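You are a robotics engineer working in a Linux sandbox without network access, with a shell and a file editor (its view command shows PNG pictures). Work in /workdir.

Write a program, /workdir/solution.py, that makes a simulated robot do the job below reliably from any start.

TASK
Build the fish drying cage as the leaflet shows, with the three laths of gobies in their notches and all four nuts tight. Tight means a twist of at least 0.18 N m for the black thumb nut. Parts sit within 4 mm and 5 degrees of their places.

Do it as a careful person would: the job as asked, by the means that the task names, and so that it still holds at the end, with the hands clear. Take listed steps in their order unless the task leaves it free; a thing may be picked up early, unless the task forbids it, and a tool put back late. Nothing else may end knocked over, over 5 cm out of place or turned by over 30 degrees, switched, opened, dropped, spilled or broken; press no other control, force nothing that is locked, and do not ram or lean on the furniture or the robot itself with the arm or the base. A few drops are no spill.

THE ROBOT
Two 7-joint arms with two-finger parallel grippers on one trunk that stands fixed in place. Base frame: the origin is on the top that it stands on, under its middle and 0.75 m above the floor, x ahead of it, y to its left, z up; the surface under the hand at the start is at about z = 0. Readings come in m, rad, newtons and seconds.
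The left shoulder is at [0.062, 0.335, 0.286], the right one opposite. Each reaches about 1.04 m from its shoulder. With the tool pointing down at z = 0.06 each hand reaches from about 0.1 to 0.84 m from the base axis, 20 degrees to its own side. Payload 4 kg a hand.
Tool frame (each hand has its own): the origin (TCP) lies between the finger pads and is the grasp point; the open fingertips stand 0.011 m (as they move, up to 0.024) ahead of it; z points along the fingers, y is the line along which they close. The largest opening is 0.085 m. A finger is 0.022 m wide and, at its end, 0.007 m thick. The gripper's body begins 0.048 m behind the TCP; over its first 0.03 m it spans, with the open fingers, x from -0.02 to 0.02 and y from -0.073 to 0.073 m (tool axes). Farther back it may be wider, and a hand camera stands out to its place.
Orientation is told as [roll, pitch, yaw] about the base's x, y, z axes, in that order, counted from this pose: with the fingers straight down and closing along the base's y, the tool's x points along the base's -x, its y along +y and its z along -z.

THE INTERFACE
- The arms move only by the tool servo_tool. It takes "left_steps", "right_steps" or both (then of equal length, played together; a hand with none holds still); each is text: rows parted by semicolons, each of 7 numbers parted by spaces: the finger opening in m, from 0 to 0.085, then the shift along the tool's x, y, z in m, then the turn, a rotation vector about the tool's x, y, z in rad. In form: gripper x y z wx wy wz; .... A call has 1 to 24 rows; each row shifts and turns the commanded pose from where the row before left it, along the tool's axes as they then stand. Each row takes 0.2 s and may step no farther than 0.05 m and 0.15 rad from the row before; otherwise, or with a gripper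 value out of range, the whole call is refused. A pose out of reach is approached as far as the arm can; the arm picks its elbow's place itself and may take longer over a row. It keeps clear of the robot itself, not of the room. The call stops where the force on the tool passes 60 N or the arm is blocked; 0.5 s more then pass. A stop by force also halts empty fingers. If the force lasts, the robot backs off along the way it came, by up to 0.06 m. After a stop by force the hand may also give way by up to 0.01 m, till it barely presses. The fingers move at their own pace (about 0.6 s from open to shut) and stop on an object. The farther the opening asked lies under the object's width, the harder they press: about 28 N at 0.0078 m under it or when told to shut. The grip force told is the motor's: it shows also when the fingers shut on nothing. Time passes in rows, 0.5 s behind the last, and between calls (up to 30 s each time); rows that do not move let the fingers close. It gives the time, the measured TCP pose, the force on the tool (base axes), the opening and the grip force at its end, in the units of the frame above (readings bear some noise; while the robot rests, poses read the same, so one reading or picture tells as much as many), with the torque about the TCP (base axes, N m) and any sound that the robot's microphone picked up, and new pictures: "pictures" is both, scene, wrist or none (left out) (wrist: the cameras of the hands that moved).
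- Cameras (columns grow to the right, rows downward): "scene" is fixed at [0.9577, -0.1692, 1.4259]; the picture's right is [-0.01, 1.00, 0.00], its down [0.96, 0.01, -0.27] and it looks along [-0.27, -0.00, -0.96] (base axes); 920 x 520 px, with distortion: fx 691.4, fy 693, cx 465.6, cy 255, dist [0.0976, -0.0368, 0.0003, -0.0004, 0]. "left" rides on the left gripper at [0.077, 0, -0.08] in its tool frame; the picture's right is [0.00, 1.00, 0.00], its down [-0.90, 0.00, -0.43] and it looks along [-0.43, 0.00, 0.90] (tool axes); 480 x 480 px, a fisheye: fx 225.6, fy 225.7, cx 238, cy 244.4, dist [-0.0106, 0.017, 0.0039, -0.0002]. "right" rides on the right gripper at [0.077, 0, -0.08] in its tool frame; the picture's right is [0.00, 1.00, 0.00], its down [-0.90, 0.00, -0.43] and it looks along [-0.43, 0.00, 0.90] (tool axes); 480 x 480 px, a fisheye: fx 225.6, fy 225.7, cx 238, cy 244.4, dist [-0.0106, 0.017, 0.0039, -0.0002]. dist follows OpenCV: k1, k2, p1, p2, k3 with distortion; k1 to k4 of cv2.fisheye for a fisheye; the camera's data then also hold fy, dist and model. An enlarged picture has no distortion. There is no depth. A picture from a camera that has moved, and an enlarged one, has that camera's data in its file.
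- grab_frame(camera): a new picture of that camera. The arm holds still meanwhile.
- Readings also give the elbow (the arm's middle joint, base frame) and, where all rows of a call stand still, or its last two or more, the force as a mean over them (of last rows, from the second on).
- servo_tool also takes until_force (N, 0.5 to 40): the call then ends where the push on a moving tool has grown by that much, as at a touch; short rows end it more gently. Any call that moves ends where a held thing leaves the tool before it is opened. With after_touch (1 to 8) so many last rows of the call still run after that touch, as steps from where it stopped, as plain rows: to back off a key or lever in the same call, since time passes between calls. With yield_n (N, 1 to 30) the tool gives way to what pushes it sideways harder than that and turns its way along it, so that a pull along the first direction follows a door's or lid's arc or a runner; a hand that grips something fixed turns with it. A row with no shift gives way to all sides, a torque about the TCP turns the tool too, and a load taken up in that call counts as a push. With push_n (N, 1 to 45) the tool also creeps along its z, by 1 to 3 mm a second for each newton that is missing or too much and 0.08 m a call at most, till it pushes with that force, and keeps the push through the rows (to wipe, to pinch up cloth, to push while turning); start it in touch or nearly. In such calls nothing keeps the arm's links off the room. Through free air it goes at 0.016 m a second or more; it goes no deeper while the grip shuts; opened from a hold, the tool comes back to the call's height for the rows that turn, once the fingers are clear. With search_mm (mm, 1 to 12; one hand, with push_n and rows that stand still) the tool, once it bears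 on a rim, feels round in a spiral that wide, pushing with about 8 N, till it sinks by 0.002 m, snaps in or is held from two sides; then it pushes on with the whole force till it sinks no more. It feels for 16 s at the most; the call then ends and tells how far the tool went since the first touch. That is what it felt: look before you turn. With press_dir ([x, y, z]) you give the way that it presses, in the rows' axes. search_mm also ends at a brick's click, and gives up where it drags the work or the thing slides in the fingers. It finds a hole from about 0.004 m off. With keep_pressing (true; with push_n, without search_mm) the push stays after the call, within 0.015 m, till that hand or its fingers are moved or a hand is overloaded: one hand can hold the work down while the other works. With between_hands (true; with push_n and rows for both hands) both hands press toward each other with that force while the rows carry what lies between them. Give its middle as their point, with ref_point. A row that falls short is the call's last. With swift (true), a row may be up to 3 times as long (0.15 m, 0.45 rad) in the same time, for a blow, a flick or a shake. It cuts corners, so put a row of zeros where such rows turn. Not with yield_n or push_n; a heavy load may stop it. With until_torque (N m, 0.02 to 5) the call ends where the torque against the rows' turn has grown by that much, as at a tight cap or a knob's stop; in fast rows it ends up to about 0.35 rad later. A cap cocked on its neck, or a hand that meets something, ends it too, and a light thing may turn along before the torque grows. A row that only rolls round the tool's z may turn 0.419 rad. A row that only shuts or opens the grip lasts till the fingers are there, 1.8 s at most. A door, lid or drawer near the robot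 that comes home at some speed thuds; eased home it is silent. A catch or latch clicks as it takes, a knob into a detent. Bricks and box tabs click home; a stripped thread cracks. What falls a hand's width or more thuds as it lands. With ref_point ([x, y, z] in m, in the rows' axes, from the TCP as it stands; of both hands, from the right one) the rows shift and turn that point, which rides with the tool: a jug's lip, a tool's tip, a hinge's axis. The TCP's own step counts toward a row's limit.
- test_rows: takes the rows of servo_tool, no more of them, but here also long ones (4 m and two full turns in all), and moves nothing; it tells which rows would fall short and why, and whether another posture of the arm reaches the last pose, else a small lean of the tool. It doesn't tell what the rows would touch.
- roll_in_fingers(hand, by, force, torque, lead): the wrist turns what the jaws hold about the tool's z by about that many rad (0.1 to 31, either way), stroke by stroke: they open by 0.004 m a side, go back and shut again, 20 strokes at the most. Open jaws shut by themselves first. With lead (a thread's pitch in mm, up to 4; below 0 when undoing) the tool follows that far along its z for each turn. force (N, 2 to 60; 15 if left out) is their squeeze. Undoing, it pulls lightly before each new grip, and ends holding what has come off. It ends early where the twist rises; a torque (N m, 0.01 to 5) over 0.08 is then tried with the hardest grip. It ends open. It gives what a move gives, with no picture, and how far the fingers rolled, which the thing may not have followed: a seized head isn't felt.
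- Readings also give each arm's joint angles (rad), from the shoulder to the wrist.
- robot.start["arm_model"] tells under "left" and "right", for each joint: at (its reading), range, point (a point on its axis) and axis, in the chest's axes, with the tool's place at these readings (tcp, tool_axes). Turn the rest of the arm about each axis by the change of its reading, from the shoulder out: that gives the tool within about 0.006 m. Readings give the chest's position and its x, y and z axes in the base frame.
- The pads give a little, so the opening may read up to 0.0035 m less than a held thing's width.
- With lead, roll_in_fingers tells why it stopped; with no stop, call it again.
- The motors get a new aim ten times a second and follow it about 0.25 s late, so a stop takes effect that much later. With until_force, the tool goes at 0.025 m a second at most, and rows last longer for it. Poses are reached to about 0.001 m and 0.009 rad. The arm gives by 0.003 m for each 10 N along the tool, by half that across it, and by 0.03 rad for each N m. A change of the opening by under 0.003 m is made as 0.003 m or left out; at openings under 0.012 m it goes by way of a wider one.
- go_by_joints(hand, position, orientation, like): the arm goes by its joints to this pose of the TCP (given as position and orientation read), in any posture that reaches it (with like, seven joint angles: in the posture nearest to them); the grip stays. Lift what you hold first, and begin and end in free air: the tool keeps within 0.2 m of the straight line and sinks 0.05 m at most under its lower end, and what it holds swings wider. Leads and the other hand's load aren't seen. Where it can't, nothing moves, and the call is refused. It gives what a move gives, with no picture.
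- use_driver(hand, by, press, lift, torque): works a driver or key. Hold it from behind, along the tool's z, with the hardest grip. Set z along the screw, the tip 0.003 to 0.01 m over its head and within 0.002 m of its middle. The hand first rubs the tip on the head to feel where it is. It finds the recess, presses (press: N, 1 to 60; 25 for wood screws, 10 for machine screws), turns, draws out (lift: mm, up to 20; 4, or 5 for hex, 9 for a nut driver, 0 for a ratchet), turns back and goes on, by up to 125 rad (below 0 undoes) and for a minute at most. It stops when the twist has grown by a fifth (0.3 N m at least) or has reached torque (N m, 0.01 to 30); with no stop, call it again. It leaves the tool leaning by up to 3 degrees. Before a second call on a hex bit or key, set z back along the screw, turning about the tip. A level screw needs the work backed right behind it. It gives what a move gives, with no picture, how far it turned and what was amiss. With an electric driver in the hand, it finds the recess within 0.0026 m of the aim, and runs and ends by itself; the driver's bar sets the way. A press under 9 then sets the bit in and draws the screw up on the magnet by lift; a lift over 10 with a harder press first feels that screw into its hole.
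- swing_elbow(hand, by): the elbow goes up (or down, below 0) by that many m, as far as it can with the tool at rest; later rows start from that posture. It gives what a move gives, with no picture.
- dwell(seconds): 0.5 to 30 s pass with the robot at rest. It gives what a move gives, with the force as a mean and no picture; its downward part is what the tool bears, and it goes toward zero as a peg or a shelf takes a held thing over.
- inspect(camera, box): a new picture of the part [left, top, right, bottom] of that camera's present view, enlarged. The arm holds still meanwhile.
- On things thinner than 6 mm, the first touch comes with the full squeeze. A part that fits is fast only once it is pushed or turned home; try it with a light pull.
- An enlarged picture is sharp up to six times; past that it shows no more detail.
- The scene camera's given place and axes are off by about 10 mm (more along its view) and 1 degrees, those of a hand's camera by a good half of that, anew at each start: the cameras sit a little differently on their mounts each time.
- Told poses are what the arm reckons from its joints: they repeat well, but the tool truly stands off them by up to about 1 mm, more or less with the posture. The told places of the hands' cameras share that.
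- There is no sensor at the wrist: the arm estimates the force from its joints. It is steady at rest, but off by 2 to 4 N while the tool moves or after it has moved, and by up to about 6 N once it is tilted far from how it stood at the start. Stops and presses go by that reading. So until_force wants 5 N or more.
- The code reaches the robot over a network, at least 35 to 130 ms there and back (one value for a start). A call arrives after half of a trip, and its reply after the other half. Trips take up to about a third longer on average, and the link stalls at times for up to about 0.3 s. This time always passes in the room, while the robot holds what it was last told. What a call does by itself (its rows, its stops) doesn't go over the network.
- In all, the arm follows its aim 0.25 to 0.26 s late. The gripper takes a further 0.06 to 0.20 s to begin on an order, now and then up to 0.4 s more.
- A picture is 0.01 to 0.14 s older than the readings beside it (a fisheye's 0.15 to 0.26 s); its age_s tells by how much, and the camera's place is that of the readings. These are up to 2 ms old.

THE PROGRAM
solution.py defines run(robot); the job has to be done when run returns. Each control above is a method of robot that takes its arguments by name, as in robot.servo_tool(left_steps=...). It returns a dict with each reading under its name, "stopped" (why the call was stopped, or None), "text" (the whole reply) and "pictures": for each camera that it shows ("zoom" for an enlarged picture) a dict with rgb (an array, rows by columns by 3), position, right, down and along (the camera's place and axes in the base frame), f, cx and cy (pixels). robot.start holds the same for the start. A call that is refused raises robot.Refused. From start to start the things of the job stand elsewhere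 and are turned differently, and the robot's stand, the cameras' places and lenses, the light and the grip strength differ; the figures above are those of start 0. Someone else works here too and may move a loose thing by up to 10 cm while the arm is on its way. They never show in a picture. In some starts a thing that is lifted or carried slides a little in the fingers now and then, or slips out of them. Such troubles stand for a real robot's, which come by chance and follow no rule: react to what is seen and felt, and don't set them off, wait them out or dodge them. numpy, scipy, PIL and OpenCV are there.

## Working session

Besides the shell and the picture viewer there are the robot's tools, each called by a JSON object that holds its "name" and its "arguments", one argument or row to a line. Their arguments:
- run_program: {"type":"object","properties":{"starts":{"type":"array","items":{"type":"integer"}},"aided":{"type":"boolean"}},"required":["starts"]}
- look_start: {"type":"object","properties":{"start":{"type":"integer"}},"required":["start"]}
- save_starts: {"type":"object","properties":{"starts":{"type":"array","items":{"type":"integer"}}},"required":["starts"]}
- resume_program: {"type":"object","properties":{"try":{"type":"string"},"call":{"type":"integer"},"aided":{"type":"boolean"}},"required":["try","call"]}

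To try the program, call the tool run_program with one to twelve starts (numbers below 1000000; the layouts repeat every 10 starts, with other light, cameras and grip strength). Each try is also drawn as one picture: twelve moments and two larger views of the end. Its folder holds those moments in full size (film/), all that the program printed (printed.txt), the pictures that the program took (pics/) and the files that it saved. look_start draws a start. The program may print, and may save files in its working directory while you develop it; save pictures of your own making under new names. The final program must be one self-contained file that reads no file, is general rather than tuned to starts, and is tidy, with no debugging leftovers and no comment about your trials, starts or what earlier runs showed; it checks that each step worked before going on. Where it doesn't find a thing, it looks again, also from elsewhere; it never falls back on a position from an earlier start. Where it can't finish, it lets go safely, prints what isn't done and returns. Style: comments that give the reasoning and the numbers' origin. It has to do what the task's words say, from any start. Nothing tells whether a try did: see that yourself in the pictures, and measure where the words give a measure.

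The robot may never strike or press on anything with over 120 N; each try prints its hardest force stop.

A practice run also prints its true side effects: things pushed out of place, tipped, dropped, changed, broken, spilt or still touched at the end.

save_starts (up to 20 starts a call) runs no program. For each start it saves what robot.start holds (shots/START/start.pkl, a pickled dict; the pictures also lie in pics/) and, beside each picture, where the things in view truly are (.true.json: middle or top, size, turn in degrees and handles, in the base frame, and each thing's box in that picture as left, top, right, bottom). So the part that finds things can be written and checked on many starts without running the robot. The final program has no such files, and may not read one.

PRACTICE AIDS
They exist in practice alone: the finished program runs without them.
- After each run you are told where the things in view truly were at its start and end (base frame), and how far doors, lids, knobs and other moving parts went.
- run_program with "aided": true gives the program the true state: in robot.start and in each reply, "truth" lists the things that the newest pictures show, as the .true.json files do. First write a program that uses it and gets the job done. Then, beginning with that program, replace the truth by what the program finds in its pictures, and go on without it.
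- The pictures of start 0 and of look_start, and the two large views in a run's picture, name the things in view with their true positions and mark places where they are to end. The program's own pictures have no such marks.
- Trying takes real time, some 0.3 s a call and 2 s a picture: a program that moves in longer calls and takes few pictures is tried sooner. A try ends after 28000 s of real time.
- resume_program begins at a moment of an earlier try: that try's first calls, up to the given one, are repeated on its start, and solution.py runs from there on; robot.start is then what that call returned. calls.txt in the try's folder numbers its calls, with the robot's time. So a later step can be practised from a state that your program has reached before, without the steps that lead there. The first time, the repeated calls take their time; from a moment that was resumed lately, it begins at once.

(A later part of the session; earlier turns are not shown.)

```bash
cd /workdir; cat src/30_vision.py
```

```text
# ---------------------------------------------------------------- pictures, and fitting shapes to them

# A hand camera's told place in its tool frame (task sheet; 0.445 rad is its tilt toward the fingers).
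TOLD_MOUNT = shift(0.077, 0, -0.0797) @ turn(y=-0.4448) @ turn(z=PI / 2)


def camera_frame(picture):
    axes = np.array([picture["right"], picture["down"], picture["along"]], float).T
    return frame(picture["position"], Rotation.from_matrix(axes).as_matrix())


class View:
    """One picture, the camera that took it and where the hands stood at the time."""

    def __init__(self, picture, camera, hands):
        self.rgb = np.asarray(picture["rgb"])[..., :3].astype(np.float32)
        self.camera, self.hands = camera, hands
        self.focal = np.array([picture["f"], picture.get("fy", picture["f"])])
        self.centre = np.array([picture["cx"], picture["cy"]])
        self.fisheye = picture["dist"] if picture.get("model") == "fisheye" else None

    def eye(self):
        return self.camera.place(self)

    def project(self, points):
        """Pixels of points given in the base frame."""
        x, y, z = apply(inverse(self.eye()), np.atleast_2d(points)).T
        if self.fisheye is None:
            scale = 1 / np.maximum(z, 1e-6)
        else:
            r = np.hypot(x, y) + 1e-12
            angle = np.arctan2(r, z)
            scale = angle * np.polyval([*self.fisheye[::-1], 1], angle ** 2) / r
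        return self.centre + self.focal * np.c_[x, y] * scale[:, None]

    def inside(self, pixels, margin=5):
        height, width = self.rgb.shape[:2]
        ok = ((pixels > margin) & (pixels < (width - 1 - margin, height - 1 - margin))).all(1)
        if self.fisheye is not None:  # the lens lights a circle a little wider than the picture
            ok &= np.linalg.norm(pixels - self.centre, axis=1) < 0.51 * width - margin
        return ok

    def colours(self, pixels):
        pixels = pixels.astype(np.float32)
        return cv2.remap(self.rgb, pixels[..., 0], pixels[..., 1], cv2.INTER_LINEAR, borderMode=cv2.BORDER_REPLICATE)

    def hidden(self, points, bodies):
        """Which points have a box of one of the bodies between them and the camera."""
        eye = self.eye()[:3, 3]
        covered = np.zeros(len(points), bool)
        length = np.linalg.norm(points - eye, axis=1)
        for body in bodies:
            shape, to_body = body.chain(self)[-1].shape, inverse(body.place(self))
            start, lens = apply(to_body, points), apply(to_body, eye)
            ray = unit(lens - start) + 1e-9
            near = np.flatnonzero(~covered & (np.linalg.norm(np.cross(shape.middle - start, ray), axis=1) < shape.reach))
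            # The boxes are shrunk by 0.4 mm, so that a body does not hide its own edges.
            a = (shape.boxes[:, 0] + 0.4 * MM - start[near, None]) / ray[near, None]
            b = (shape.boxes[:, 1] - 0.4 * MM - start[near, None]) / ray[near, None]
            enter, leave = np.minimum(a, b).max(2), np.maximum(a, b).min(2)
            covered[near] = ((enter < leave) & (leave > 0.8 * MM) & (enter < length[near, None])).any(1)
        return covered


class Contour:
    """The visible edge points of one body in one view, and the picture's edge strength across each."""

    STEP = 0.5  # pixels between the readings across an edge

    def __init__(self, view, body, blockers):
        self.view, self.body = view, body
        shape, T, eye = body.chain(view)[-1].shape, body.place(view), view.eye()[:3, 3]
        core = shape.points - shape.radius[:, None] * (shape.face_a + shape.face_b)
        sight = unit(apply(inverse(T), eye) - core)
        facing = np.c_[(shape.face_a * sight).sum(1), (shape.face_b * sight).sum(1)]
        # A rounded edge shows where the line of sight grazes it or, with both faces in view, in its middle.
        middle, grazed = unit(shape.face_a + shape.face_b), unit(np.cross(shape.tangent, sight))
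        grazed[(grazed * middle).sum(1) < 0] *= -1
        crease = facing.min(1) > 0
        points = apply(T, core + shape.radius[:, None] * np.where(crease[:, None], middle, grazed))
        pixels = view.project(points)
        along = (view.project(points + 0.1 * MM * shape.tangent @ T[:3, :3].T) - pixels) * 10
        stride = np.ceil(3 / (np.linalg.norm(along, axis=1) + 0.01))  # one point in 3 pixels is enough
        keep = np.flatnonzero(((facing.max(1) > 0.05) | ~middle.any(1)) & view.inside(pixels) & (shape.rank % stride == 0))
        keep = keep[~view.hidden(points[keep], blockers)]
        self.points, self.pixels, self.crease = points[keep], pixels[keep], crease[keep]
        self.along = unit(along[keep])
        self.across = np.c_[self.along[:, 1], -self.along[:, 0]]
        # How many pixels an edge moves across itself for each metre that it moves along x, y and z.
        self.gain = np.array([((view.project(self.points + 0.1 * MM * axis) - self.pixels) * self.across).sum(1)
                              for axis in np.eye(3)]).T / (0.1 * MM)
        self.scale = np.linalg.norm(self.gain, axis=1)
        # The points of one edge share their error (shading, blur), so an edge counts as 8 points at most;
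        # a crease between two faces of one colour is less sure than an outline.
        crowd = np.bincount(shape.edge_id[keep], minlength=1)[shape.edge_id[keep]]
        self.weight = np.minimum(1, 8 / np.maximum(crowd, 1)) * np.where(self.crease, 0.3, 1.0)

    def __len__(self):
        return len(self.points)

    def strength(self, span):
        """Offsets across the edges (pixels), and the colour gradient there (grey levels a pixel)."""
        offsets = np.arange(-np.ceil(span) - 3, np.ceil(span) + 3.1, self.STEP)
        track = self.pixels[:, None] + offsets[:, None] * self.across[:, None]
        colours = sum(self.view.colours(track + k * self.along[:, None]) for k in (-2, -1, 0, 1, 2)) / 5
        gradient = gaussian_filter1d(colours, 0.9 / self.STEP, axis=1, order=1, mode="nearest") / self.STEP
        return offsets, np.linalg.norm(gradient, axis=2)

    def nearest_edges(self, doubt):
        """For each point the likeliest edge within about doubt (m): its offset in pixels and its strength."""
        spread = np.clip(doubt * self.scale, 0.9, 25)
        offsets, g = self.strength(2.5 * spread.max())
        before, here, after = g[:, 2:-4], g[:, 3:-3], g[:, 4:-2]
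        odds = (here >= before) * (here > after) * np.sqrt(here) * np.exp(-0.5 * (offsets[3:-3] / spread[:, None]) ** 2)
        i, j = np.arange(len(g)), odds.argmax(1)
        bend = np.minimum(before[i, j] - 2 * here[i, j] + after[i, j], -1e-6)
        offset = offsets[3:-3][j] + self.STEP * 0.5 * (before[i, j] - after[i, j]) / bend
        return offset, here[i, j] * (odds[i, j] > 0.05)

    def sensitivity(self, link):
        """Pixels across each edge for a small shift and turn of one frame, along and about its own axes."""
        for owner, sign in ((self.body, 1), (self.view.camera, -1)):
            T = np.eye(4)
            for part in owner.chain(self.view):
                T = T @ part.pose
                if part is link:
                    yield sign * np.c_[self.gain @ T[:3, :3], np.cross(self.points - T[:3, 3], self.gain) @ T[:3, :3]]

    def jacobian(self, links):
        return np.hstack([sum(self.sensitivity(link), np.zeros((len(self), 6))) for link in links])


FAINT = 2.5  # grey levels a pixel; grain and soft shadows stay below this


def contours(views, bodies, blockers):
    found = (Contour(view, body, blockers) for view in views for body in bodies)
    return [c for c in found if len(c) > 3]


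def fit(views, bodies, freedom, blockers, doubts=(1.0, 0.5, 0.3)):
    """Moves frames until the bodies' edges lie on the pictures' edges.

    freedom gives for each frame how far it may be off (mm and mrad, along and about its own axes); doubts
    (mm) is how far from their expected place edges are sought, round by round.
    """
    links = list(freedom)
    first = [link.pose for link in links]
    stiffness = 1 / (np.concatenate([freedom[link] for link in links]) * MM + 1e-7) ** 2
    for doubt in doubts:
        rows = []
        for c in contours(views, bodies, blockers):
            offset, strength = c.nearest_edges(doubt * MM)
            # An edge is good to half a pixel and a shape to 0.15 mm.
            error = np.hypot(0.5, max(0.15, 0.3 * doubt) * MM * c.scale)
            weight = c.weight * np.clip(strength / FAINT - 1, 0, 1)
            rows.append(np.c_[c.jacobian(links) / error[:, None], offset / error, weight])
        if not rows:
            return
        table = np.vstack(rows)
        J, offset, weight = table[:, :-2], table[:, -2], table[:, -1]
        moved = np.concatenate([untwist(inverse(a) @ link.pose) for a, link in zip(first, links)])
        step = np.zeros(len(moved))
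        for tolerance in (3, 2, 1.5, 1, 1, 1):  # reweighting lets wrong matches drop out
            w = weight / (1 + ((offset - J @ step) / tolerance) ** 2)
            step = np.linalg.solve(J.T @ (w[:, None] * J) + np.diag(stiffness), J.T @ (w * offset) - stiffness * moved)
        for link, part in zip(links, step.reshape(-1, 6)):
            link.pose = link.pose @ twist(part)


def sweep(views, bodies, link, spans, blockers, step=0.7):
    """Tries a whole grid of poses of one frame and takes the best: it can't be caught by a nearby wrong edge.

    spans (mm and mrad) bound the grid, and step (mm) is about how far the edges move from one try to the next.
    """
    found = contours(views, bodies, blockers)
    if not found:
        return
    J = np.vstack([c.jacobian([link]) for c in found])
    scale = np.concatenate([c.scale for c in found])
    weight = np.concatenate([np.sqrt(c.weight) for c in found])
    spans = np.array(spans) * MM
    travel = spans * np.percentile(np.abs(J) / scale[:, None], 85, axis=0)
    counts = np.minimum(np.ceil(travel / (step * MM)), 16).astype(int)
    grid = np.array(list(itertools.product(*(np.arange(-n, n + 1) * s / max(n, 1) for n, s in zip(counts, spans)))))
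    reach = min((np.abs(J) @ spans).max(), 150)
    tables = []
    for c in found:
        g = np.clip(c.strength(reach)[1] / FAINT - 1, 0, 3) / 3
        g = maximum_filter1d(g, max(1, int(step * MM * np.median(c.scale) / c.STEP)), axis=1)
        tables.append(g - gaussian_filter1d(g, 4 * MM * np.median(c.scale) / c.STEP, axis=1))  # no gain from clutter
    table = np.vstack(tables)
    some = np.arange(0, len(J), int(np.ceil(len(J) / (600 if len(grid) < 1e5 else 250))))
    middle, scores = table.shape[1] // 2, []
    for chunk in np.array_split(grid, len(grid) // 2000 + 1):
        index = np.clip(np.rint(chunk @ J[some].T / Contour.STEP) + middle, 0, 2 * middle).astype(int)
        scores.append(table[some, index] @ weight[some])
    link.pose = link.pose @ twist(grid[np.concatenate(scores).argmax()])


def agreement(views, body, blockers):
    """The share of a body's visible outline that has an edge within 0.5 mm (or 1 pixel), and its point count."""
    hits = total = count = 0
    for c in contours(views, [body], blockers):
        offset, strength = c.nearest_edges(0.3 * MM)
        weight = np.sqrt(c.weight)
        hits += weight @ ((np.abs(offset) < np.maximum(1.0, 0.5 * MM * c.scale)) & (strength > FAINT))
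        total += weight.sum()
        count += len(c)
    return hits / max(total, 1e-9), count


def refit(views, body, link, spans, freedom, blockers, gain):
    """Fits a frame where it should be, and again after a sweep through the spans; returns the agreement.

    The swept pose is kept only if it agrees better by gain, since one viewpoint leaves depth vague.
    """
    first, results = link.pose, []
    for far in (False, True):
        link.pose = first
        if far:
            sweep(views, [body], link, spans, blockers, step=1.2)
        fit(views, [body], {link: freedom}, blockers, (1.0, 0.7, 0.5, 0.3))
        results.append((agreement(views, body, blockers)[0], link.pose))
    note("   refit %.2f %.2f" % (results[0][0], results[1][0]), *(untwist(inverse(first) @ T) * 1e3 for _, T in results))  # DEBUG
    share, link.pose = results[int(results[1][0] > results[0][0] + gain)]
    return share
```

```bash
cd /workdir; cat src/40_search.py src/45_stray.py
```

```text
# ---------------------------------------------------------------- finding parts

# Rough colours of the top faces as ranges of warmth, (red - blue) / (red + blue), and of brightness. The
# ranges are wide because every camera has its own cast; the edges tell the rest.
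WOOD, PALE, BLACK = ((0.09, 1), (30, 255)), ((-0.25, 0.13), (100, 255)), ((-0.25, 0.22), (0, 130))
SYMMETRY = {"nut": 0, "post": 2 * PI}  # the turn after which a top face looks the same; else half a turn


def top_outline(kind, rest):
    """The edge points and directions of the largest face that looks up when the part rests in this pose."""
    shape = SHAPES[kind]
    points, tangent = apply(rest, shape.points), shape.tangent @ rest[:3, :3].T
    faces = [face @ rest[:3, :3].T for face in (shape.face_a, shape.face_b)]
    up = np.maximum(faces[0][:, 2], faces[1][:, 2]) > 0.9
    levels = np.rint(points[:, 2] / MM)
    values, counts = np.unique(levels[up], return_counts=True)
    level = values[counts >= 0.8 * counts.max()].max()
    keep = up & (levels == level)
    inward = -np.where(faces[0][:, 2:] > 0.9, faces[1], faces[0])
    return points[keep], tangent[keep], inward[keep]


def coloured(kind, rgb):
    warmth, brightness = (rgb[..., 0] - rgb[..., 2]) / (rgb[..., 0] + rgb[..., 2] + 1), rgb.mean(-1)
    (cold, warm), (dark, bright) = {"roof": PALE, "nut": BLACK}.get(kind, WOOD)
    return (cold <= warmth) & (warmth <= warm) & (dark <= brightness) & (brightness <= bright)


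def edge_field(flat, faint):
    """Edges as complex numbers of size up to 1 with twice their angle, so that their sign plays no part.

    flat holds the logarithms of the colours; gradients under faint fade out.
    """
    gradient = cv2.Sobel(flat, -1, 1, 0) / 8 + 1j * cv2.Sobel(flat, -1, 0, 1) / 8
    return (gradient ** 2).sum(2) / ((np.abs(gradient) ** 2).sum(2) + faint ** 2)


def edge_map(views, xs, ys, z, blockers):
    """The views' edges laid on a level plane and averaged: only edges that lie in that plane add up."""
    def plane(every):
        x, y = np.meshgrid(xs[::every], ys[::every])
        return np.stack([x, y, 0 * x + z], -1)

    size, pitch = (len(xs), len(ys)), xs[1] - xs[0]
    total, weights = np.zeros(size[::-1], np.complex64), np.zeros(size[::-1], np.float32)
    fine, coarse = plane(1), plane(4)
    for view in views:
        spots, eye = coarse.reshape(-1, 3), view.eye()[:3, 3]
        steepness = np.clip(unit(eye - spots)[:, 2], 0, 1)
        weight = steepness ** 3 * (steepness > 0.5) * view.inside(view.project(spots)) * ~view.hidden(spots, blockers)
        weight = cv2.resize(cv2.erode(weight.reshape(coarse.shape[:2]).astype(np.float32), None), size)
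        flat = np.log(view.colours(view.project(fine.reshape(-1, 3)).reshape(*size[::-1], 2)) + 20)
        total += weight * edge_field(cv2.GaussianBlur(flat, None, 0.8), 0.06)  # a step of about 10 % in brightness
        weights += weight
    return total / (weights + 0.3)


def proposals(views, kind, rest, area, count, blockers):
    """The poses within an area (low and high x, y) where the outline of a part's top matches best."""
    points, tangent, _ = top_outline(kind, rest)
    radius = np.linalg.norm(points[:, :2], axis=1).max()
    pitch = 3 * MM if kind in ("base", "roof") else 1.5 * MM if radius < 0.03 else 2 * MM
    border = int(radius / pitch) + 2
    xs, ys = (np.arange(low - border * pitch, high + border * pitch, pitch) for low, high in zip(*area))
    edges = edge_map(views, xs, ys, points[0, 2], blockers)
    planes = np.ascontiguousarray(edges.real), np.ascontiguousarray(edges.imag)
    some = np.linspace(0, len(points) - 1, 44).astype(int)
    places, normals = points[some, :2] @ (1, 1j) / pitch, -(tangent[some, :2] @ (1, 1j)) ** 2
    height, width = len(ys) - 2 * border, len(xs) - 2 * border
    best, best_yaw = np.full((height, width), -1, np.float32), np.zeros((height, width), np.float32)
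    period = SYMMETRY.get(kind, PI) if rest[2, 2] > 0.9 else 2 * PI
    for yaw in np.arange(0, period + 1e-6, 1.8 * pitch / radius):
        score = np.zeros_like(best)
        for place, normal in zip(np.round(places * np.exp(1j * yaw)), normals * np.exp(2j * yaw) / len(some)):
            row, column = border + int(place.imag), border + int(place.real)
            for part, share in zip(planes, (normal.real, normal.imag)):
                cv2.scaleAdd(part[row:row + height, column:column + width], float(share), score, score)
        best_yaw[score > best] = yaw
        best = np.maximum(best, score)
    found = []
    for _ in range(count):
        row, column = np.unravel_index(best.argmax(), best.shape)
        yaw = float(best_yaw[row, column])
        if best[row, column] > 0.2:  # a part scores 0.5 to 0.8, a bare top 0
            found.append(shift(xs[column + border], ys[row + border]) @ turn(z=yaw) @ rest)
        reach = np.ptp(points[:, :2], axis=0) / 2 / pitch + 5
        cv2.ellipse(best, (int(column), int(row)), tuple(int(r) for r in reach), np.degrees(yaw), 0, 360, -1, -1)
    return found


def looks_right(views, body, blockers):
    """Whether the face that looks up has the colour of that kind of part."""
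    T = body.place()
    points, _, inward = top_outline(body.kind, T)
    points = (points + 2.5 * MM * inward)[::5]
    colours = []
    for view in views:
        pixels = view.project(points)
        pixels = pixels[view.inside(pixels) & ~view.hidden(points, blockers)]
        if len(pixels):
            colours.append(view.colours(pixels[None])[0])
    if not colours:
        return False
    red, green, blue = np.vstack(colours).T
    measured = np.percentile((red - blue) / (red + blue + 1), 70), np.median(red + green + blue) / 3
    ranges = {"roof": PALE, "nut": BLACK}.get(body.kind, WOOD)
    return all(low <= value <= high for value, (low, high) in zip(measured, ranges))


def overlap(a, b, margin=0.0):
    """Whether any box of one body reaches into a box of the other, by the separating axis test."""
    T = inverse(a.place()) @ b.place()
    if np.linalg.norm(apply(T, b.shape.middle) - a.shape.middle) > a.shape.reach + b.shape.reach + margin:
        return False
    own, other = np.eye(3), T[:3, :3].T
    axes = np.vstack([own, other, np.cross(own[:, None], other[None]).reshape(-1, 3)])
    axes = unit(axes[np.linalg.norm(axes, axis=1) > 0.05])
    spread_a = np.ptp(a.shape.boxes, axis=1) / 2 @ np.abs(own @ axes.T)
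    spread_b = np.ptp(b.shape.boxes, axis=1) / 2 @ np.abs(other @ axes.T)
    apart = (a.shape.boxes.mean(1) @ axes.T)[:, None] - (apply(T, b.shape.boxes.mean(1)) @ axes.T)[None]
    return bool((np.abs(apart) < spread_a[:, None] + spread_b[None] + margin).all(2).any())


def standing(body):
    """Whether a part is the right way up, to within the 0.3 rad that a panel can lean in its stand."""
    return body.place()[2, 2] > 0.95


def play_of(body, slide, spin, lift=0.0, tilt=0.0):
    """Bounds for a resting part's pose (mm and mrad), in level axes; a standing panel leans in its stand."""
    bounds = np.array([slide, slide, lift, tilt, tilt, spin], float)
    if body.kind == "nut" and abs(body.place()[2, 2]) > 0.95:
        bounds[5] = 0
    if "panel" in body.kind and standing(body):
        bounds[[1, 3]] = 2 * slide, 20 if lift else 45 * slide
    return bounds


SURE = 0.62  # a part agrees with 0.7 to 0.95 of its outline where it is, and with under 0.6 elsewhere


def lay_on(views, body, blockers, slide):
    """Fits a resting part that is known to within slide (mm); returns how well it then agrees."""
    spin = 30 * slide if body.kind == "post" and standing(body) else min(slide / body.shape.reach, 100)
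    height, results = body.pose[2, 3], []
    for _ in range(3):  # a sweep holds only for small moves, so it is repeated from its result
        body.pose = raised(body.pose, height - body.pose[2, 3])
        level = Body("frame", shift(*body.pose[:3, 3]) @ turn(z=heading(body.pose)))
        body.attach(level)
        sweep(views, [body], level, play_of(body, slide, spin), blockers, step=max(0.7, slide / 4))
        fit(views, [body], {level: play_of(body, slide, spin, 0.5, 3)}, blockers, (1.5, 1.0, 0.7, 0.5, 0.3))
        body.attach(None)
        share, count = agreement(views, body, blockers)
        results.append((share * (count >= 15), body.pose))
        if not 0.4 < share < 0.9:
            break
    share, body.pose = max(results, key=lambda result: result[0])
    return share


def still_there(views, body, blockers):
    """False only if enough of a part's place is in view and nothing like it is within 3 mm."""
    twin = Body(body.kind, body.place())
    blockers = [twin] + [other for other in blockers if other is not body]
    share, count = agreement(views, twin, blockers)
    note("   there %.2f" % share, count)  # DEBUG
    return count < 25 or share > 0.5 or lay_on(views, twin, blockers, 3) > 0.5


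def find(views, kind, rest, area, count, known):
    """Up to count parts of a kind, best first, that stand clear of the known bodies."""
    hands = [body for body in known if body.kind == "hand"]
    rated = []
    for pose in proposals(views, kind, rest, area, count + 5, hands):
        body = Part(kind, pose)
        if looks_right(views, body, known) and not any(overlap(body, other, -2 * MM) for other in known):
            share = lay_on(views, body, known + [body], 5)
            note("     ", kind, body.pose[:3, 3] * 1e3, round(share, 2))  # DEBUG
            rated.append((share, body))
    found = []
    for share, body in sorted(rated, key=lambda entry: -entry[0]):
        if share > SURE and len(found) < count and not any(overlap(body, other, -1 * MM) for other in known + found):
            found.append(body)
    return found


# ---------------------------------------------------------------- finding a part that lies anyhow

class Chart:
    """The pictures from one place, projected on the table's plane, with the edges that border on one colour."""

    SIZE = 660  # pixels, one a millimetre

    def __init__(self, views, centre, kind, hands):
        self.eye, self.corner = views[0].eye()[:3, 3].astype(np.float32), (centre[:2] - self.SIZE / 2 * MM).astype(np.float32)
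        spots = self.spots(np.stack(np.meshgrid(*[np.arange(self.SIZE)] * 2), -1))
        picture, seen = np.zeros(spots.shape, np.float32), np.zeros(spots.shape[:2], bool)
        for view in sorted(views, key=lambda view: view.focal[0]):
            pixels = view.project(spots.reshape(-1, 3))
            inside = view.inside(pixels).reshape(seen.shape)
            picture[inside] = view.colours(pixels.reshape(*seen.shape, 2))[inside]
            seen |= inside
        coarse = spots[::6, ::6]
        fingers = views[0].hidden(coarse.reshape(-1, 3), hands).reshape(coarse.shape[:2])
        self.seen = cv2.erode(seen * np.kron(~fingers, np.ones((6, 6), np.uint8)), None, iterations=4)
        self.flat = cv2.GaussianBlur(np.log(picture + 20), None, 0.8)
        self.near = cv2.dilate(coloured(kind, cv2.blur(picture, (3, 3))).astype(np.uint8), None, iterations=4) * self.seen
        self.edges = (edge_field(self.flat, 0.04) * self.near).astype(np.complex64)

    def spots(self, pixels):
        return np.concatenate([self.corner + pixels * MM, 0 * pixels[..., :1]], -1)

    def cells(self, points):
        """The rows and columns at which points appear."""
        ray = points - self.eye
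        place = (self.eye[:2] - self.corner - ray[..., :2] * self.eye[2] / np.minimum(ray[..., 2:], -0.02)) / MM
        place = np.clip(place + 0.5, 0, self.SIZE - 1).astype(int)
        return place[..., 1], place[..., 0]

    def support(self, points, tangents):
        """How clearly an edge runs through each point in the given direction, from 0 to 1."""
        ray = points - self.eye
        way = tangents[..., :2] * ray[..., 2:] - ray[..., :2] * tangents[..., 2:]
        x, y, edge = way[..., 0], way[..., 1], self.edges[self.cells(points)]
        return np.maximum((edge.real * (y * y - x * x) - edge.imag * 2 * x * y) / (x * x + y * y + 1e-9), 0)

    def segments(self):
        """The rays to both ends of every straight edge of 20 mm or more, in brightness or in hue."""
        found = []
        for plane in (80 * self.flat.mean(2) - 220, 128 + 120 * (self.flat[..., 0] - self.flat[..., 2])):
            lines = cv2.createLineSegmentDetector().detect(np.clip(plane, 0, 255).astype(np.uint8))[0]
            found += [] if lines is None else list(lines.reshape(-1, 2, 2))
        ends = self.spots(np.reshape(found, (-1, 2, 2)))
        keep = (np.linalg.norm(ends[:, 1] - ends[:, 0], axis=1) > 0.02) & (self.near[self.cells(ends.mean(1))] > 0)
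        return ends[keep] - self.eye


class Scene:
    """Charts of one spot from several places, and the space that the known parts leave free."""

    CELL, CELLS = 2 * MM, np.array([330, 330, 150])

    def __init__(self, views, centre, kind, known):
        hands = [body for body in known if body.kind == "hand"]
        stations = itertools.groupby(views, key=lambda view: view.hands[view.camera.parent])
        self.charts = [Chart(list(group), centre, kind, hands) for _, group in stations]
        self.kind, self.corner = kind, np.r_[self.charts[0].corner, -4 * MM].astype(np.float32)
        self.space = np.pad(np.ones(self.CELLS - 2, bool), 1)
        for body in known:
            for low, high in body.shape.boxes if body not in hands else ():
                grid = np.stack(np.meshgrid(*(np.arange(a - 0.5 * MM, b + 1.2 * MM, 1.2 * MM) for a, b in zip(low, high))), -1)
                self.space[self.cells(apply(body.place(), grid))] = False

    def cells(self, points):
        return tuple(np.moveaxis(np.clip((points - self.corner) / self.CELL, 0, self.CELLS - 1).astype(int), -1, 0))

    def support(self, points, tangents):
        return sum(chart.support(points, tangents) for chart in self.charts) / len(self.charts) * self.space[self.cells(points)]

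    def lines(self, longest, count):
        """The clearest straight edges in space that belong to no known part, as pairs of ends."""
        found, rays = [], [chart.segments() for chart in self.charts]
        for (a, own), (b, other) in itertools.permutations(zip(self.charts, rays), 2):
            # An edge's ends are where its rays meet the plane through its image in another chart.
            normals = np.cross(other[:, 0], other[:, 1])
            depth = (normals @ (b.eye - a.eye))[None, :, None] / (np.einsum("iek,jk->ije", own, normals) + 1e-12)
            i, j = np.nonzero(((depth > 0.25) & (depth < 1.01)).all(2))
            ends = a.eye + depth[i, j, :, None] * own[i]
            between = np.cross(ends.mean(1) - b.eye, other[j].transpose(1, 0, 2))
            found.append(ends[(between[0] * between[1]).sum(1) < 0])
        ends = np.vstack(found).astype(np.float32)
        way = ends[:, 1:] - ends[:, :1]
        length = np.linalg.norm(way[:, 0], axis=1)
        clear = self.support(ends[:, :1] + np.linspace(0.05, 0.95, 12, dtype=np.float32)[:, None] * way, way).mean(1)
        merit = (clear - 0.25) * np.sqrt(length) * (length > 0.02) * (length < longest + 0.01)
        lines = []
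        while len(lines) < count and merit.max(initial=0) > 0:
            start, end = ends[merit.argmax()]
            lines.append((start, end))
            aside = np.linalg.norm(np.cross(ends - start, unit(end - start)), axis=2).max(1)
            merit[(aside < 3 * MM) & (np.linalg.norm(ends.mean(1) - (start + end) / 2, axis=1) < np.linalg.norm(end - start) / 2)] = 0
        return lines

    def dark_spots(self, count):
        """The places in space that are darker than their surroundings in most charts, over a nut's breadth."""
        heights, layers = np.arange(0.008, 0.2, 0.005), []
        spots = self.charts[0].spots(np.stack(np.meshgrid(*[np.arange(0, Chart.SIZE, 3)] * 2), -1))
        shades = [np.where(chart.seen, chart.flat.mean(2), np.median(chart.flat)) for chart in self.charts]
        for height in heights:
            shade = np.median([s[chart.cells(spots + (0, 0, height))] for s, chart in zip(shades, self.charts)], axis=0)
            layers.append(cv2.GaussianBlur(shade, None, 6) - cv2.GaussianBlur(shade, None, 2.5))
        places = spots + heights[:, None, None, None] * (0, 0, 1)
        darkness = np.array(layers) * self.space[self.cells(places)]
        peaks = np.where(darkness == maximum_filter(darkness, (5, 7, 7)), darkness, 0)
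        return places.reshape(-1, 3)[np.argsort(-peaks, axis=None)[:count]]

    def rate(self, poses, count):
        """The mean support for so many of a part's edge points, in each of these poses."""
        shape, scores = SHAPES[self.kind], []
        some = np.linspace(0, len(shape.points) - 1, count).astype(int)
        points, tangents, *faces = (v[some].astype(np.float32) for v in (shape.points, shape.tangent, shape.face_a, shape.face_b))
        for T in np.array_split(poses.astype(np.float32), len(poses) * count // 50000 + 1):
            axes, origin = T[:, :3, :3].transpose(0, 2, 1), T[:, None, :3, 3]
            places, ways = points @ axes + origin, tangents @ axes
            free, total, shown = self.space[self.cells(places)], 0, 0
            for chart in self.charts:
                lens = ((chart.eye - origin) @ T[:, :3, :3])[:, 0]
                facing = np.maximum(*(lens @ face.T - (points * face).sum(1) for face in faces)) > 0
                total, shown = total + (chart.support(places, ways) * facing * free).sum(1), shown + facing.sum(1)
            scores.append(total / shown)
        return np.concatenate(scores)

    def best(self, poses, count, points):
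        poses = poses[(poses[:, 2, :3] @ SHAPES[self.kind].corners.T + poses[:, 2, 3:]).min(1) > -0.015]
        return poses[np.argsort(-self.rate(poses, points))[:count]] if len(poses) else poses

    def candidates(self):
        """Likely poses of a part, best first."""
        shape, random = SHAPES[self.kind], np.random.default_rng(0)
        centred = shift(*shape.middle)
        if self.kind == "nut":
            turns = motions(0, Rotation.random(150, 0).as_rotvec()) @ inverse(centred)
            guesses = [shift(*spot) @ turns for spot in self.dark_spots(25)]
        else:
            guesses = [poses_on(shape, *line) for line in self.lines(np.ptp(shape.corners, axis=0).max(), 40)]
        poses = np.vstack([np.zeros((0, 4, 4))] + [self.best(self.best(group, 200, 24), 4, 96) for group in guesses])
        if not len(poses):
            return poses
        for spread in (4, 3, 2, 2, 1.5, 1, 1, 0.7):  # mm; each pose climbs by trying small changes
            changes = random.normal(size=(2, 50, 3)) * spread * MM * (random.random((2, 50, 3)) < 0.5)
            changes[:, 0] = 0
            tries = poses[:, None] @ (centred @ motions(changes[0], changes[1] / turning_radii(shape)) @ inverse(centred))
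            scores = self.rate(tries.reshape(-1, 4, 4), 96).reshape(len(poses), -1)
            keep = np.argsort(-scores.max(1))[:max(24, len(poses) * 2 // 3)]
            poses = tries[keep, scores.argmax(1)[keep]]
        note("   cands", scores.max(1)[keep][:8] * 100)  # DEBUG
        return poses


def turning_radii(shape):
    """How far a shape's edges lie from each of its axes."""
    return np.array([np.linalg.norm(np.cross(shape.points - shape.middle, axis), axis=1).max() for axis in np.eye(3)])


def frame_on(start, end):
    """A frame at one end of a line, with its z toward the other."""
    z = unit(end - start)
    x = unit(np.cross(z, np.eye(3)[np.abs(z).argmin()]))
    return frame(start, np.c_[x, np.cross(z, x), z])


def poses_on(shape, start, end):
    """All poses that lay a long edge of the shape along a line, flush at one end, rolled in steps of 3 mm."""
    poses = [np.zeros((0, 4, 4))]
    for edge in np.flatnonzero(np.bincount(shape.edge_id) > max(60, np.linalg.norm(end - start) / MM - 12)):
        ends = shape.points[shape.edge_id == edge][[0, -1]]
        radius = np.linalg.norm(np.cross(shape.points - ends[0], unit(ends[1] - ends[0])), axis=1).max()
        rolls = motions(0, np.arange(0, 2 * PI, 3 * MM / radius)[:, None] * (0, 0, 1))
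        poses += [frame_on(*line) @ rolls @ inverse(frame_on(*own)) for line in ((start, end), (end, start)) for own in (ends, ends[::-1])]
    return np.vstack(poses)


def look_alikes(kind):
    """The turns after which a part fills nearly the same space."""
    if kind == "post":
        return [about_middle(kind, 0, 0, k * PI / 2) for k in range(4)]
    if kind == "lath":
        return [shift(z=0.5 * MM) @ turn(x=k * PI / 2) @ shift(z=-0.5 * MM) for k in range(4)]
    middle = {"nut": 10.2, "roof": ROOF_THICKNESS / 2}.get(kind, PANEL_HEIGHT / 2) * MM
    return [np.eye(4), shift(z=2 * middle) @ turn(x=PI)][:1 if kind == "short panel" else 2]


def best_fit(views, kind, poses, known):
    """Fits a part from each of these poses; returns the best agreement and its pose."""
    results = [(0.0, None)]
    for pose in poses:
        middle = Body("frame", pose @ shift(*SHAPES[kind].middle))
        body = Body(kind, shift(*-SHAPES[kind].middle), middle)
        fit(views, [body], {middle: np.r_[3, 3, 3, 3 / turning_radii(body.shape)]}, known + [body], (1.5, 1.0, 0.7, 0.5, 0.3))
        # The boxes fill the bores, so a part on a rod seems to reach into the base.
        if not any(overlap(body, other, -2.5 * MM) for other in known if other.kind not in ("hand", "base")):
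            share, count = agreement(views, body, known + [body])
            results.append((share * min(count / 100, 1), body.place()))
    note("   fits", np.array([r[0] for r in results[1:]]) * 100)  # DEBUG
    return max(results, key=lambda result: result[0])


def find_stray(views, centre, kind, known):
    """The agreement and pose of the likeliest part of a kind that is not yet known, however it lies."""
    distinct = []
    for pose in Scene(views, centre, kind, known).candidates():
        corners = apply(pose, SHAPES[kind].corners)
        if len(distinct) < 6 and all(np.linalg.norm(corners[:, None] - other, axis=2).min(1).max() > 3 * MM for _, other in distinct):
            distinct.append((pose, corners))
    share, pose = best_fit(views, kind, [pose for pose, _ in distinct], known)
    return best_fit(views, kind, [pose @ T for T in look_alikes(kind)], known) if share else (share, pose)
```

```bash
cd /workdir; cat src/50_arms.py src/60_bench.py
```

```text
# ---------------------------------------------------------------- arms

# Elbow up, forearm and upper arm in one upright plane, the wrist's roll in the middle of its range. With the
# fingers down that is at a yaw of 180 degrees, with the camera on the far side.
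POSTURE = np.array([0, 0.5, 0, 1.4, 0, 1.3, 0])
WIDE = 0.085
EMPTY_CLEARANCE = 0.25  # the TCP's height at which empty fingers pass over everything
LOOKOUT = 0.33  # the TCP's height for looking round, also with a part in the hand


class Trouble(Exception):
    """A step did not work out."""


class Hand(Body):
    """A gripper: its measured pose, the pose it was last sent to, its camera and its arm's kinematics."""

    def __init__(self, name, start):
        super().__init__("hand", np.eye(4), shape=gripper_shape(WIDE))
        self.name, self.side, self.grip = name, 1 if name == "left" else -1, WIDE
        self.camera = Body("camera", TOLD_MOUNT.copy(), self)
        self.load = None  # the Hold of what it carries
        model, chest = start["arm_model"][name], frame(start["chest position"], np.array(start["chest axes"]).T)
        self.zero, self.limits = np.array(model["at"]), np.array(model["range"])
        self.pivots, self.axes = apply(chest, model["point"]), unit(np.array(model["axis"]) @ chest[:3, :3].T)
        self.tool_at_zero = chest @ frame(model["tcp"], np.array(model["tool_axes"]).T)
        self.shoulder = self.pivots[1]
        self.update(start)
        self.aim = self.pose

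    def update(self, reply):
        def reading(key):
            return np.array(reply[f"{self.name}_{key}"], float)

        self.pose = frame(reading("position"), Rotation.from_euler("xyz", reading("orientation")).as_matrix()) @ DOWN
        self.force, self.moment, self.joints = reading("force"), reading("moment"), reading("joint angles")
        self.opening, self.squeeze = float(reading("opening")), float(reading("gripper_force"))
        self.shape = gripper_shape(self.opening)

    def bearing(self, pose):
        """The direction from the shoulder to a pose, seen from above."""
        return np.arctan2(*(pose[:2, 3] - self.shoulder[:2])[::-1])

    def posture_for(self, target):
        """Joint angles near POSTURE that put the tool at a pose, or None if it is out of reach."""
        q = POSTURE.copy()
        bearing = self.bearing(target)
        q[0], q[6] = -self.side * bearing, -self.side * wrap(heading(target) - bearing)
        # The elbow keeps 0.3 rad from straight, where the arm could no longer correct outward.
        low, high = self.limits[:, 0] + (0.1, 0.1, 0.1, 0.27, 0.1, 0.06, 0.35), self.limits[:, 1] - (0.1, 0.1, 0.1, 0.1, 0.1, 0.06, 0.35)
        for _ in range(40):
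            T, points, axes = np.eye(4), [], []
            for pivot, axis, angle in zip(self.pivots, self.axes, q - self.zero):
                points.append(apply(T, pivot))
                axes.append(T[:3, :3] @ axis)
                T = T @ shift(*pivot) @ turn(*(axis * angle)) @ shift(*-pivot)
            T = T @ self.tool_at_zero
            miss = np.r_[target[:3, 3] - T[:3, 3], 0.3 * Rotation.from_matrix(target[:3, :3] @ T[:3, :3].T).as_rotvec()]
            if np.linalg.norm(miss) < 0.5 * MM:
                return q
            J = np.c_[np.cross(axes, T[:3, 3] - np.array(points)), 0.3 * np.array(axes)].T
            step = J.T @ np.linalg.solve(J @ J.T + 2e-4 * np.eye(6), miss)
            q = np.clip(q + step * min(1, 0.4 / np.abs(step).max()), low, high)
        return None

    def within_reach(self, target):
        """The pose, with the fingers leaning outward, and then drawn inward, as little as the arm needs to get there."""
        out = unit(target[:2, 3] - self.shoulder[:2])
        for lean, back in [(lean, 0) for lean in (0, 0.1, 0.2, 0.3, 0.45)] + [(0.3, back) for back in (0.04, 0.08, 0.12, 0.2)]:
            pose = shift(*-back * out) @ frame(target[:3, 3], turn(lean * out[1], -lean * out[0])[:3, :3] @ target[:3, :3])
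            if self.posture_for(pose) is not None:
                return pose
        return target

    def poses_along(self, targets, stride):
        """The pose after each row on straight lines through the targets, easing in and out of every leg."""
        poses, here = [], self.aim
        for target in targets:
            yaws = [0, 0]
            if np.linalg.norm(untwist(inverse(here) @ target)[3:]) > 0.6:
                # A large turn is counted so that the wrist never rolls through the end of its range.
                wound = -self.side * self.joints[6] / 2 if np.allclose(here[:3, :3], self.aim[:3, :3], atol=0.3) else 0
                yaws = [self.bearing(T) + near + wrap(heading(T) - self.bearing(T) - near) for T, near in ((here, wound), (target, 0))]
            leans = [turn(z=-yaw) @ frame(axes=T[:3, :3]) for yaw, T in zip(yaws, (here, target))]
            lean = untwist(inverse(leans[0]) @ leans[1])[3:]
            way = target[:3, 3] - here[:3, 3]
            rows = max(np.linalg.norm(way) / stride, (abs(yaws[1] - yaws[0]) + np.linalg.norm(lean)) / 0.145, 1e-3)
            speed = np.ones(int(np.ceil(rows))) if rows <= 2 else np.r_[0.5, np.ones(int(np.ceil(rows)) - 1), 0.5]
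            for s in np.cumsum(speed) / speed.sum():
                poses.append(shift(*(here[:3, 3] + s * way)) @ turn(z=yaws[0] + s * (yaws[1] - yaws[0])) @ leans[0] @ turn(*(s * lean)))
            here = target
        return poses

    def steps(self, poses):
        """servo_tool's text for these poses; the last of them becomes the aim."""
        rows = []
        for pose in poses:
            rows.append(" ".join(f"{v:.6f}" for v in (self.grip, *untwist(inverse(self.aim) @ pose))))
            self.aim = pose
        return "; ".join(rows)


class Rig:
    """The robot's calls, with the hands' state kept up to date."""

    def __init__(self, robot):
        self.robot = robot
        self.hands = [Hand(name, robot.start) for name in ("left", "right")]
        self.lenses = {hand: robot.start["pictures"][hand.name] for hand in self.hands}
        self.standing = {}

    def count(self):  # DEBUG
        return "#%d" % self.robot.__dict__.get("i", len(self.robot.log) - 1)  # DEBUG

    def other(self, hand):
        return self.hands[hand is self.hands[0]]

    def call(self, control, **arguments):
        try:
            reply = getattr(self.robot, control)(**arguments)
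        except self.robot.Refused as refusal:
            raise Trouble(f"{control} was refused: {refusal}") from refusal
        for hand in self.hands:
            if f"{hand.name}_position" in reply:
                hand.update(reply)
                self.standing.pop(hand, None)
        return reply

    def check(self, stopped):
        """Any stop but the touch that was asked for is trouble, and so is a hand that has lost its load."""
        for hand in self.hands:
            if hand.load and not hand.load.grasp.fits(hand.opening):
                part, hand.grip, hand.load = hand.load.part, hand.load.grasp.opening, None
                part.lose()
                raise Trouble(f"the {part.kind} slipped out of the {hand.name} hand")
        if stopped and "as much as was asked" not in stopped:
            raise Trouble(stopped)

    def play(self, paths, **options):
        """Runs the hands through their poses together. Returns whether they met the touch that was asked for."""
        count = max(map(len, paths.values()))
        for first in range(0, count, 24):
            steps = {f"{hand.name}_steps": hand.steps((poses + poses[-1:] * count)[first:min(first + 24, count)])
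                     for hand, poses in paths.items()}
            reply = self.call("servo_tool", **steps, **options)
            stopped = reply["stopped"] or "out of reach" in reply["text"] and "a pose is out of reach"
            for hand in paths if stopped else ():
                hand.aim = hand.pose
            self.check(stopped)
            if stopped:
                return True
        return False

    def move(self, hand, *targets, stride=0.045, rest=0, **options):
        """Straight lines through the targets; rest adds rows in which the arm comes to a standstill."""
        poses = hand.poses_along(targets, stride)
        return self.play({hand: poses + poses[-1:] * rest}, **options)

    def travel(self, hand, target, height=EMPTY_CLEARANCE, rest=2):
        """Up to a safe height, across, and down."""
        up, over = (hand.within_reach(raised(T, max(height - T[2, 3], 0))) for T in (hand.aim, target))
        if abs(hand.joints[2]) > 0.6:  # left to itself the elbow sinks sideways, toward the things on the table
            self.move(hand, up)
            self.check(self.call("swing_elbow", hand=hand.name, by=0.3)["stopped"])
            note("   elbow", hand.joints * 100)  # DEBUG
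        self.move(hand, up, over, target, rest=rest)

    def park(self, hand):
        pose = looking_down(0.42, hand.side * 0.58, LOOKOUT + 0.07 * bool(hand.load), PI)
        if np.linalg.norm(hand.aim[:3, 3] - pose[:3, 3]) > 0.01:
            self.travel(hand, pose, pose[2, 3] if hand.load else EMPTY_CLEARANCE, rest=0)

    def take_posture(self, hand, pose):
        """Goes by the joints, for turns that the wrist cannot follow in a straight line. Only for high up."""
        R, like = pose @ DOWN, hand.posture_for(pose)
        yaw = np.arctan2(R[1, 0], R[0, 0])
        R = turn(z=-yaw) @ R
        orientation = [float(a) for a in (np.arctan2(-R[1, 2], R[1, 1]), np.arctan2(-R[2, 0], R[0, 0]), yaw)]
        reply = self.call("go_by_joints", hand=hand.name, position=pose[:3, 3].tolist(), orientation=orientation,
                          like=(POSTURE if like is None else like).tolist())
        hand.aim = hand.pose if reply["stopped"] else pose
        self.check(reply["stopped"])

    def set_grip(self, hand, opening):
        hand.grip = opening
        self.play({hand: [hand.aim]})
        self.play({hand: [hand.aim]})

    def view(self, hand, picture):
        # Joint readings come in steps of 0.1 degree; the camera's told place gives the tool's pose more finely.
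        if hand not in self.standing:
            hand.pose = camera_frame(picture) @ inverse(TOLD_MOUNT)
        for each in self.hands:
            self.standing.setdefault(each, Body("hand", each.pose, shape=each.shape))
        return View(picture, hand.camera, dict(self.standing))

    def look(self, hand):
        return self.view(hand, self.call("grab_frame", camera=hand.name)["pictures"][hand.name])

    def zoom(self, hand, points, margin=6 * MM):
        """An enlarged picture of these points with a margin round them; None if they are out of sight."""
        whole = View(self.lenses[hand], hand.camera, {})
        points = np.atleast_2d(points)
        pixels = whole.project(points)
        pixels = pixels[whole.inside(pixels, 0)]
        if not len(pixels):
            return None
        low, high = pixels.min(0), pixels.max(0)
        distance = np.linalg.norm(points - whole.eye()[:3, 3], axis=1).min()
        half = np.clip((high - low).max() / 2 + whole.focal[0] * margin / distance, 35, 100)
        size = whole.rgb.shape[0]
        middle = np.clip((low + high) / 2, half, size - half)
        box = [int(v) for v in np.r_[middle - half, middle + half]]
        return self.view(hand, self.call("inspect", camera=hand.name, box=box)["pictures"]["zoom"])


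# ---------------------------------------------------------------- what stands where

KIT = {"base": 1, "roof": 1, "long panel": 2, "lath": 3, "short panel": 2, "post": 4, "nut": 4}  # largest first
WORK_AREA = ((0.25, -0.72), (0.82, 0.72))  # all that the two hands can reach with the fingers down
MAT = 8 * MM  # the kit's mat above the table; the base's measured height corrects it
# Where a hand looks from (x, y to its own side, quarter turns). Turning the camera between pictures lets
# its tilt on the mount be told from the parts' places. The second round is for what the first one misses.
ROUNDS = (((0.56, 0.46, 0), (0.44, 0.40, 1), (0.47, 0.22, -1), (0.56, 0.13, 0)),
          ((0.62, 0.52, 1), (0.38, 0.55, 0), (0.60, 0.30, -1), (0.42, 0.13, 0)))


class Bench:
    """The kit's parts as they were last seen."""

    def __init__(self, rig):
        self.rig, self.kit, self.holders, self.base, self.mat = rig, [], [], None, MAT

    @property
    def parts(self):
        return [part for part in self.kit if not part.lost]

    def bodies(self):
        return self.rig.hands + self.parts

    def of_kind(self, kind):
        return [part for part in self.parts if part.kind == kind]

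    def resting(self, kind):
        return shift(z=self.mat + {"base": BOARD, "lath": RACK_HEIGHT}.get(kind, 0) * MM)

    def clearance(self, part):
        """The height for an upright part's origin at which it passes over everything, the roof's handle included."""
        return self.base.pose[2, 3] + (ROD_TIP + 25) * MM - part.shape.corners[:, 2].min()

    def obstacles(self, part):
        """What a hand has to keep clear of when it takes a part: the other parts, their holders and the ground."""
        room = Shape()
        lowest = apply(part.place(), part.shape.boxes.reshape(-1, 3))[:, 2].min()
        room.box((-500, -1500, -100), (1500, 1500, np.clip(lowest, self.mat - MAT, self.mat) / MM))
        # The leaflet leans on its easel between the robot and the mat, 260 mm high at the back.
        room.box((-500, -1500, 0), (220, 1500, 280))
        room.box((-500, -1500, 0), (320, 1500, 140))
        return [Body("room", np.eye(4), shape=room.finish())] + [other for other in self.parts + self.holders if other is not part]

    def free_spot(self, hand, part):
        """The tool's pose that stands the part in its hand on the emptiest spot nearby."""
        spots = np.array(list(itertools.product(np.arange(0.42, 0.63, 0.05), hand.side * np.arange(0, 0.51, 0.05))))
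        others = [other for other in self.parts + self.holders if other is not part]
        room = np.min([np.linalg.norm(spots - other.place()[:2, 3], axis=1) - other.shape.reach for other in others], axis=0)
        here = apply(part.place(), part.shape.corners)
        return shift(*spots[room.argmax()] - here[:, :2].mean(0), -here[:, 2].min()) @ hand.pose

    def survey(self):
        """Calibrates the hand cameras and finds the whole kit."""
        rig, views = self.rig, []
        rig.play({hand: hand.poses_along([raised(hand.aim, 0.36 - hand.aim[2, 3])], 0.045) for hand in rig.hands})
        for hand in rig.hands:
            rig.take_posture(hand, looking_down(0.52, hand.side * 0.33, 0.36, PI))
        for stations in ROUNDS:
            for pair in zip(stations, stations[::-1]):  # the hands go the same way, so they stay far apart
                poses = [looking_down(x, hand.side * y, LOOKOUT, PI + hand.side * k * PI / 2) for hand, (x, y, k) in zip(rig.hands, pair)]
                rig.play({hand: hand.poses_along([pose], 0.045) + [pose] * 2 for hand, pose in zip(rig.hands, poses)})
                views += [rig.look(hand) for hand in rig.hands]
            if stations is ROUNDS[0]:
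                views += [view for hand in rig.hands for view in self.see_fingers(hand, views)]
            whole = [view for view in views if view.fisheye is not None]
            for kind, count in KIT.items():
                missing = count - len(self.of_kind(kind))
                if missing:
                    self.kit += find(whole, kind, self.resting(kind), WORK_AREA, missing, self.bodies())
                if kind in ("roof", "nut"):  # after the two boards, and after all parts
                    self.calibrate(views)
            if len(self.kit) == sum(KIT.values()):
                break
        if not self.base:
            raise Trouble("the base is not to be seen")
        self.add_holders()
        for kind, count in KIT.items():
            for _ in range(count - len(self.of_kind(kind))):
                self.kit.append(Part(kind, self.base.pose))
                self.kit[-1].lose()

    def add_holders(self):
        """The pegs, stands and rack are where the parts first stood; the rack is under the middle lath."""
        laths = self.of_kind("lath")
        laths = sorted(laths, key=lambda lath: sum(np.linalg.norm(lath.pose[:3, 3] - other.pose[:3, 3]) for other in laths))
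        for part in laths[:1] + self.of_kind("post") + self.of_kind("short panel") + self.of_kind("long panel"):
            self.holders.append(Body("holder", shift(*part.pose[:3, 3]) @ turn(z=heading(part.pose)), shape=holder_shape(part.kind)))

    def see_fingers(self, hand, views):
        """Finds a camera's place on its hand from the open fingers; the task sheet gives it to about 6 mm."""
        own = [view for view in views if view.camera is hand.camera]
        sweep(own, [hand], hand.camera, (18, 18, 22, 0, 0, 0), [], step=1.3)
        fit(own, [hand], {hand.camera: (6, 6, 6, 12, 12, 12)}, [], (1.5, 1, 0.7, 0.5))
        pads = [[(x, way * (WIDE / 2 + 3 * MM), z) for x in (-0.011, 0.011) for z in (-0.026, 0.011)] for way in (1, -1)]
        close = [self.rig.zoom(hand, apply(hand.pose, pad)) for pad in pads]
        fit(own + close, [hand], {hand.camera: (6, 6, 6, 12, 12, 12)}, [], (0.7, 0.5, 0.3))
        return close

    def calibrate(self, views):
        """Fits the cameras' mounts and all parts together; the arms' own reckoning may be off a little, too."""
        freedom = {part: play_of(part, 3, 30, 3 if part.kind in ("base", "lath") else 1, 2) for part in self.parts}
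        freedom.update({hand.camera: (1, 1, 1, 10, 10, 10) for hand in self.rig.hands})
        freedom.update({view.hands[view.camera.parent]: (0.3, 0.3, 0.3, 1, 1, 1) for view in views})
        fit(views, self.bodies(), freedom, self.bodies(), (1.5, 1, 0.7, 0.5, 0.3))
        for self.base in self.of_kind("base"):
            self.mat = self.base.pose[2, 3] - BOARD * MM

    def look_round(self, centre, margin):
        """Whole and enlarged pictures of a spot from five sides, taken by the nearer hand."""
        rig, views = self.rig, []
        hand = min(rig.hands, key=lambda hand: np.linalg.norm(centre[:2] - hand.shoulder[:2]))
        rig.park(rig.other(hand))
        height = LOOKOUT + 0.07 if hand.load else EMPTY_CLEARANCE + 0.02
        hand.grip = hand.grip if hand.load else WIDE
        # The hand circles where the arm is neither folded nor stretched, with the camera on the outside.
        out = centre[:2] - hand.shoulder[:2]
        middle = hand.shoulder[:2] + unit(out) * np.clip(np.linalg.norm(out), 0.42, 0.58)
        # No two sides of a pentagon are parallel, so every line is seen with parallax by some pair.
        for yaw in hand.bearing(shift(*centre)) + PI + 2 * PI * np.arange(-2, 3) / 5:
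            rig.travel(hand, hand.within_reach(looking_down(*middle, height, yaw) @ shift(0.04)), height)
            views += [rig.look(hand), rig.zoom(hand, centre, margin)]
        return self.steadied([view for view in views if view])

    def steadied(self, views):
        """With the wrist wound far, the told pose is off by up to 1 mm and 7 mrad; the known parts correct that."""
        fit(views, self.parts, {view.hands[view.camera.parent]: (1, 1, 1, 4, 4, 4) for view in views}, self.bodies(), (1.5, 1, 0.7, 0.5))
        return views

    def locate_cage(self, views, cage, slide, lift=0.0):
        """Fits the base with all that stands on it, known to within slide (mm); returns how well it then agrees."""
        sweep(views, cage, self.base, (slide, slide, 0, 0, 0, 5 * slide), self.bodies(), step=max(0.7, slide / 6))
        fit(views, cage, {self.base: (1, 1, lift, 0, 0, 3)}, self.bodies(), (0.7, 0.5, 0.3))
        shares, counts = np.array([agreement(views, body, self.bodies()) for body in cage]).T
        note("   base %.2f" % (shares @ counts / max(counts.sum(), 1)), self.base.pose[:3, 3] * 1e3, round(heading(self.base.pose) * 1e3))  # DEBUG
        return shares @ counts / max(counts.sum(), 1)

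    def find_cage(self, cage):
        """Looks round the cage, which may have been bumped or moved, and returns the pictures."""
        before = self.base.pose
        views = self.look_round(before[:3, 3], 0.16)
        if self.locate_cage(views, cage, 8) > 0.55:
            return views
        whole, area = [view for view in views if view.fisheye is not None], (before[:2, 3] - 0.15, before[:2, 3] + 0.15)
        for kind, height in (("base", 0), ("roof", POST_HEIGHT * MM)):
            for pose in proposals(whole, kind, shift(z=before[2, 3] + height), area, 3, self.rig.hands):
                # The board looks the same after half a turn; it will have been turned by less.
                spin = wrap(2 * (heading(pose) - heading(before))) / 2
                self.base.pose = shift(*pose[:2, 3], before[2, 3]) @ turn(z=heading(before) + spin)
                if self.locate_cage(views, cage, 8) > 0.55:
                    return views
        self.base.pose = before
        raise Trouble("the base is not to be seen")

    def search(self, part):
        centre = np.r_[apply(part.pose, part.shape.middle)[:2], 0.03]
        views = [view for view in self.look_round(centre, 0.16) if view.fisheye is not None]
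        note("SEARCHED", self.rig.count(), part.kind)  # DEBUG
        for found in find(views, part.kind, self.resting(part.kind), (centre[:2] - 0.2, centre[:2] + 0.2), 1, self.bodies()):
            part.pose, part.lost = found.pose, False
        return not part.lost
```

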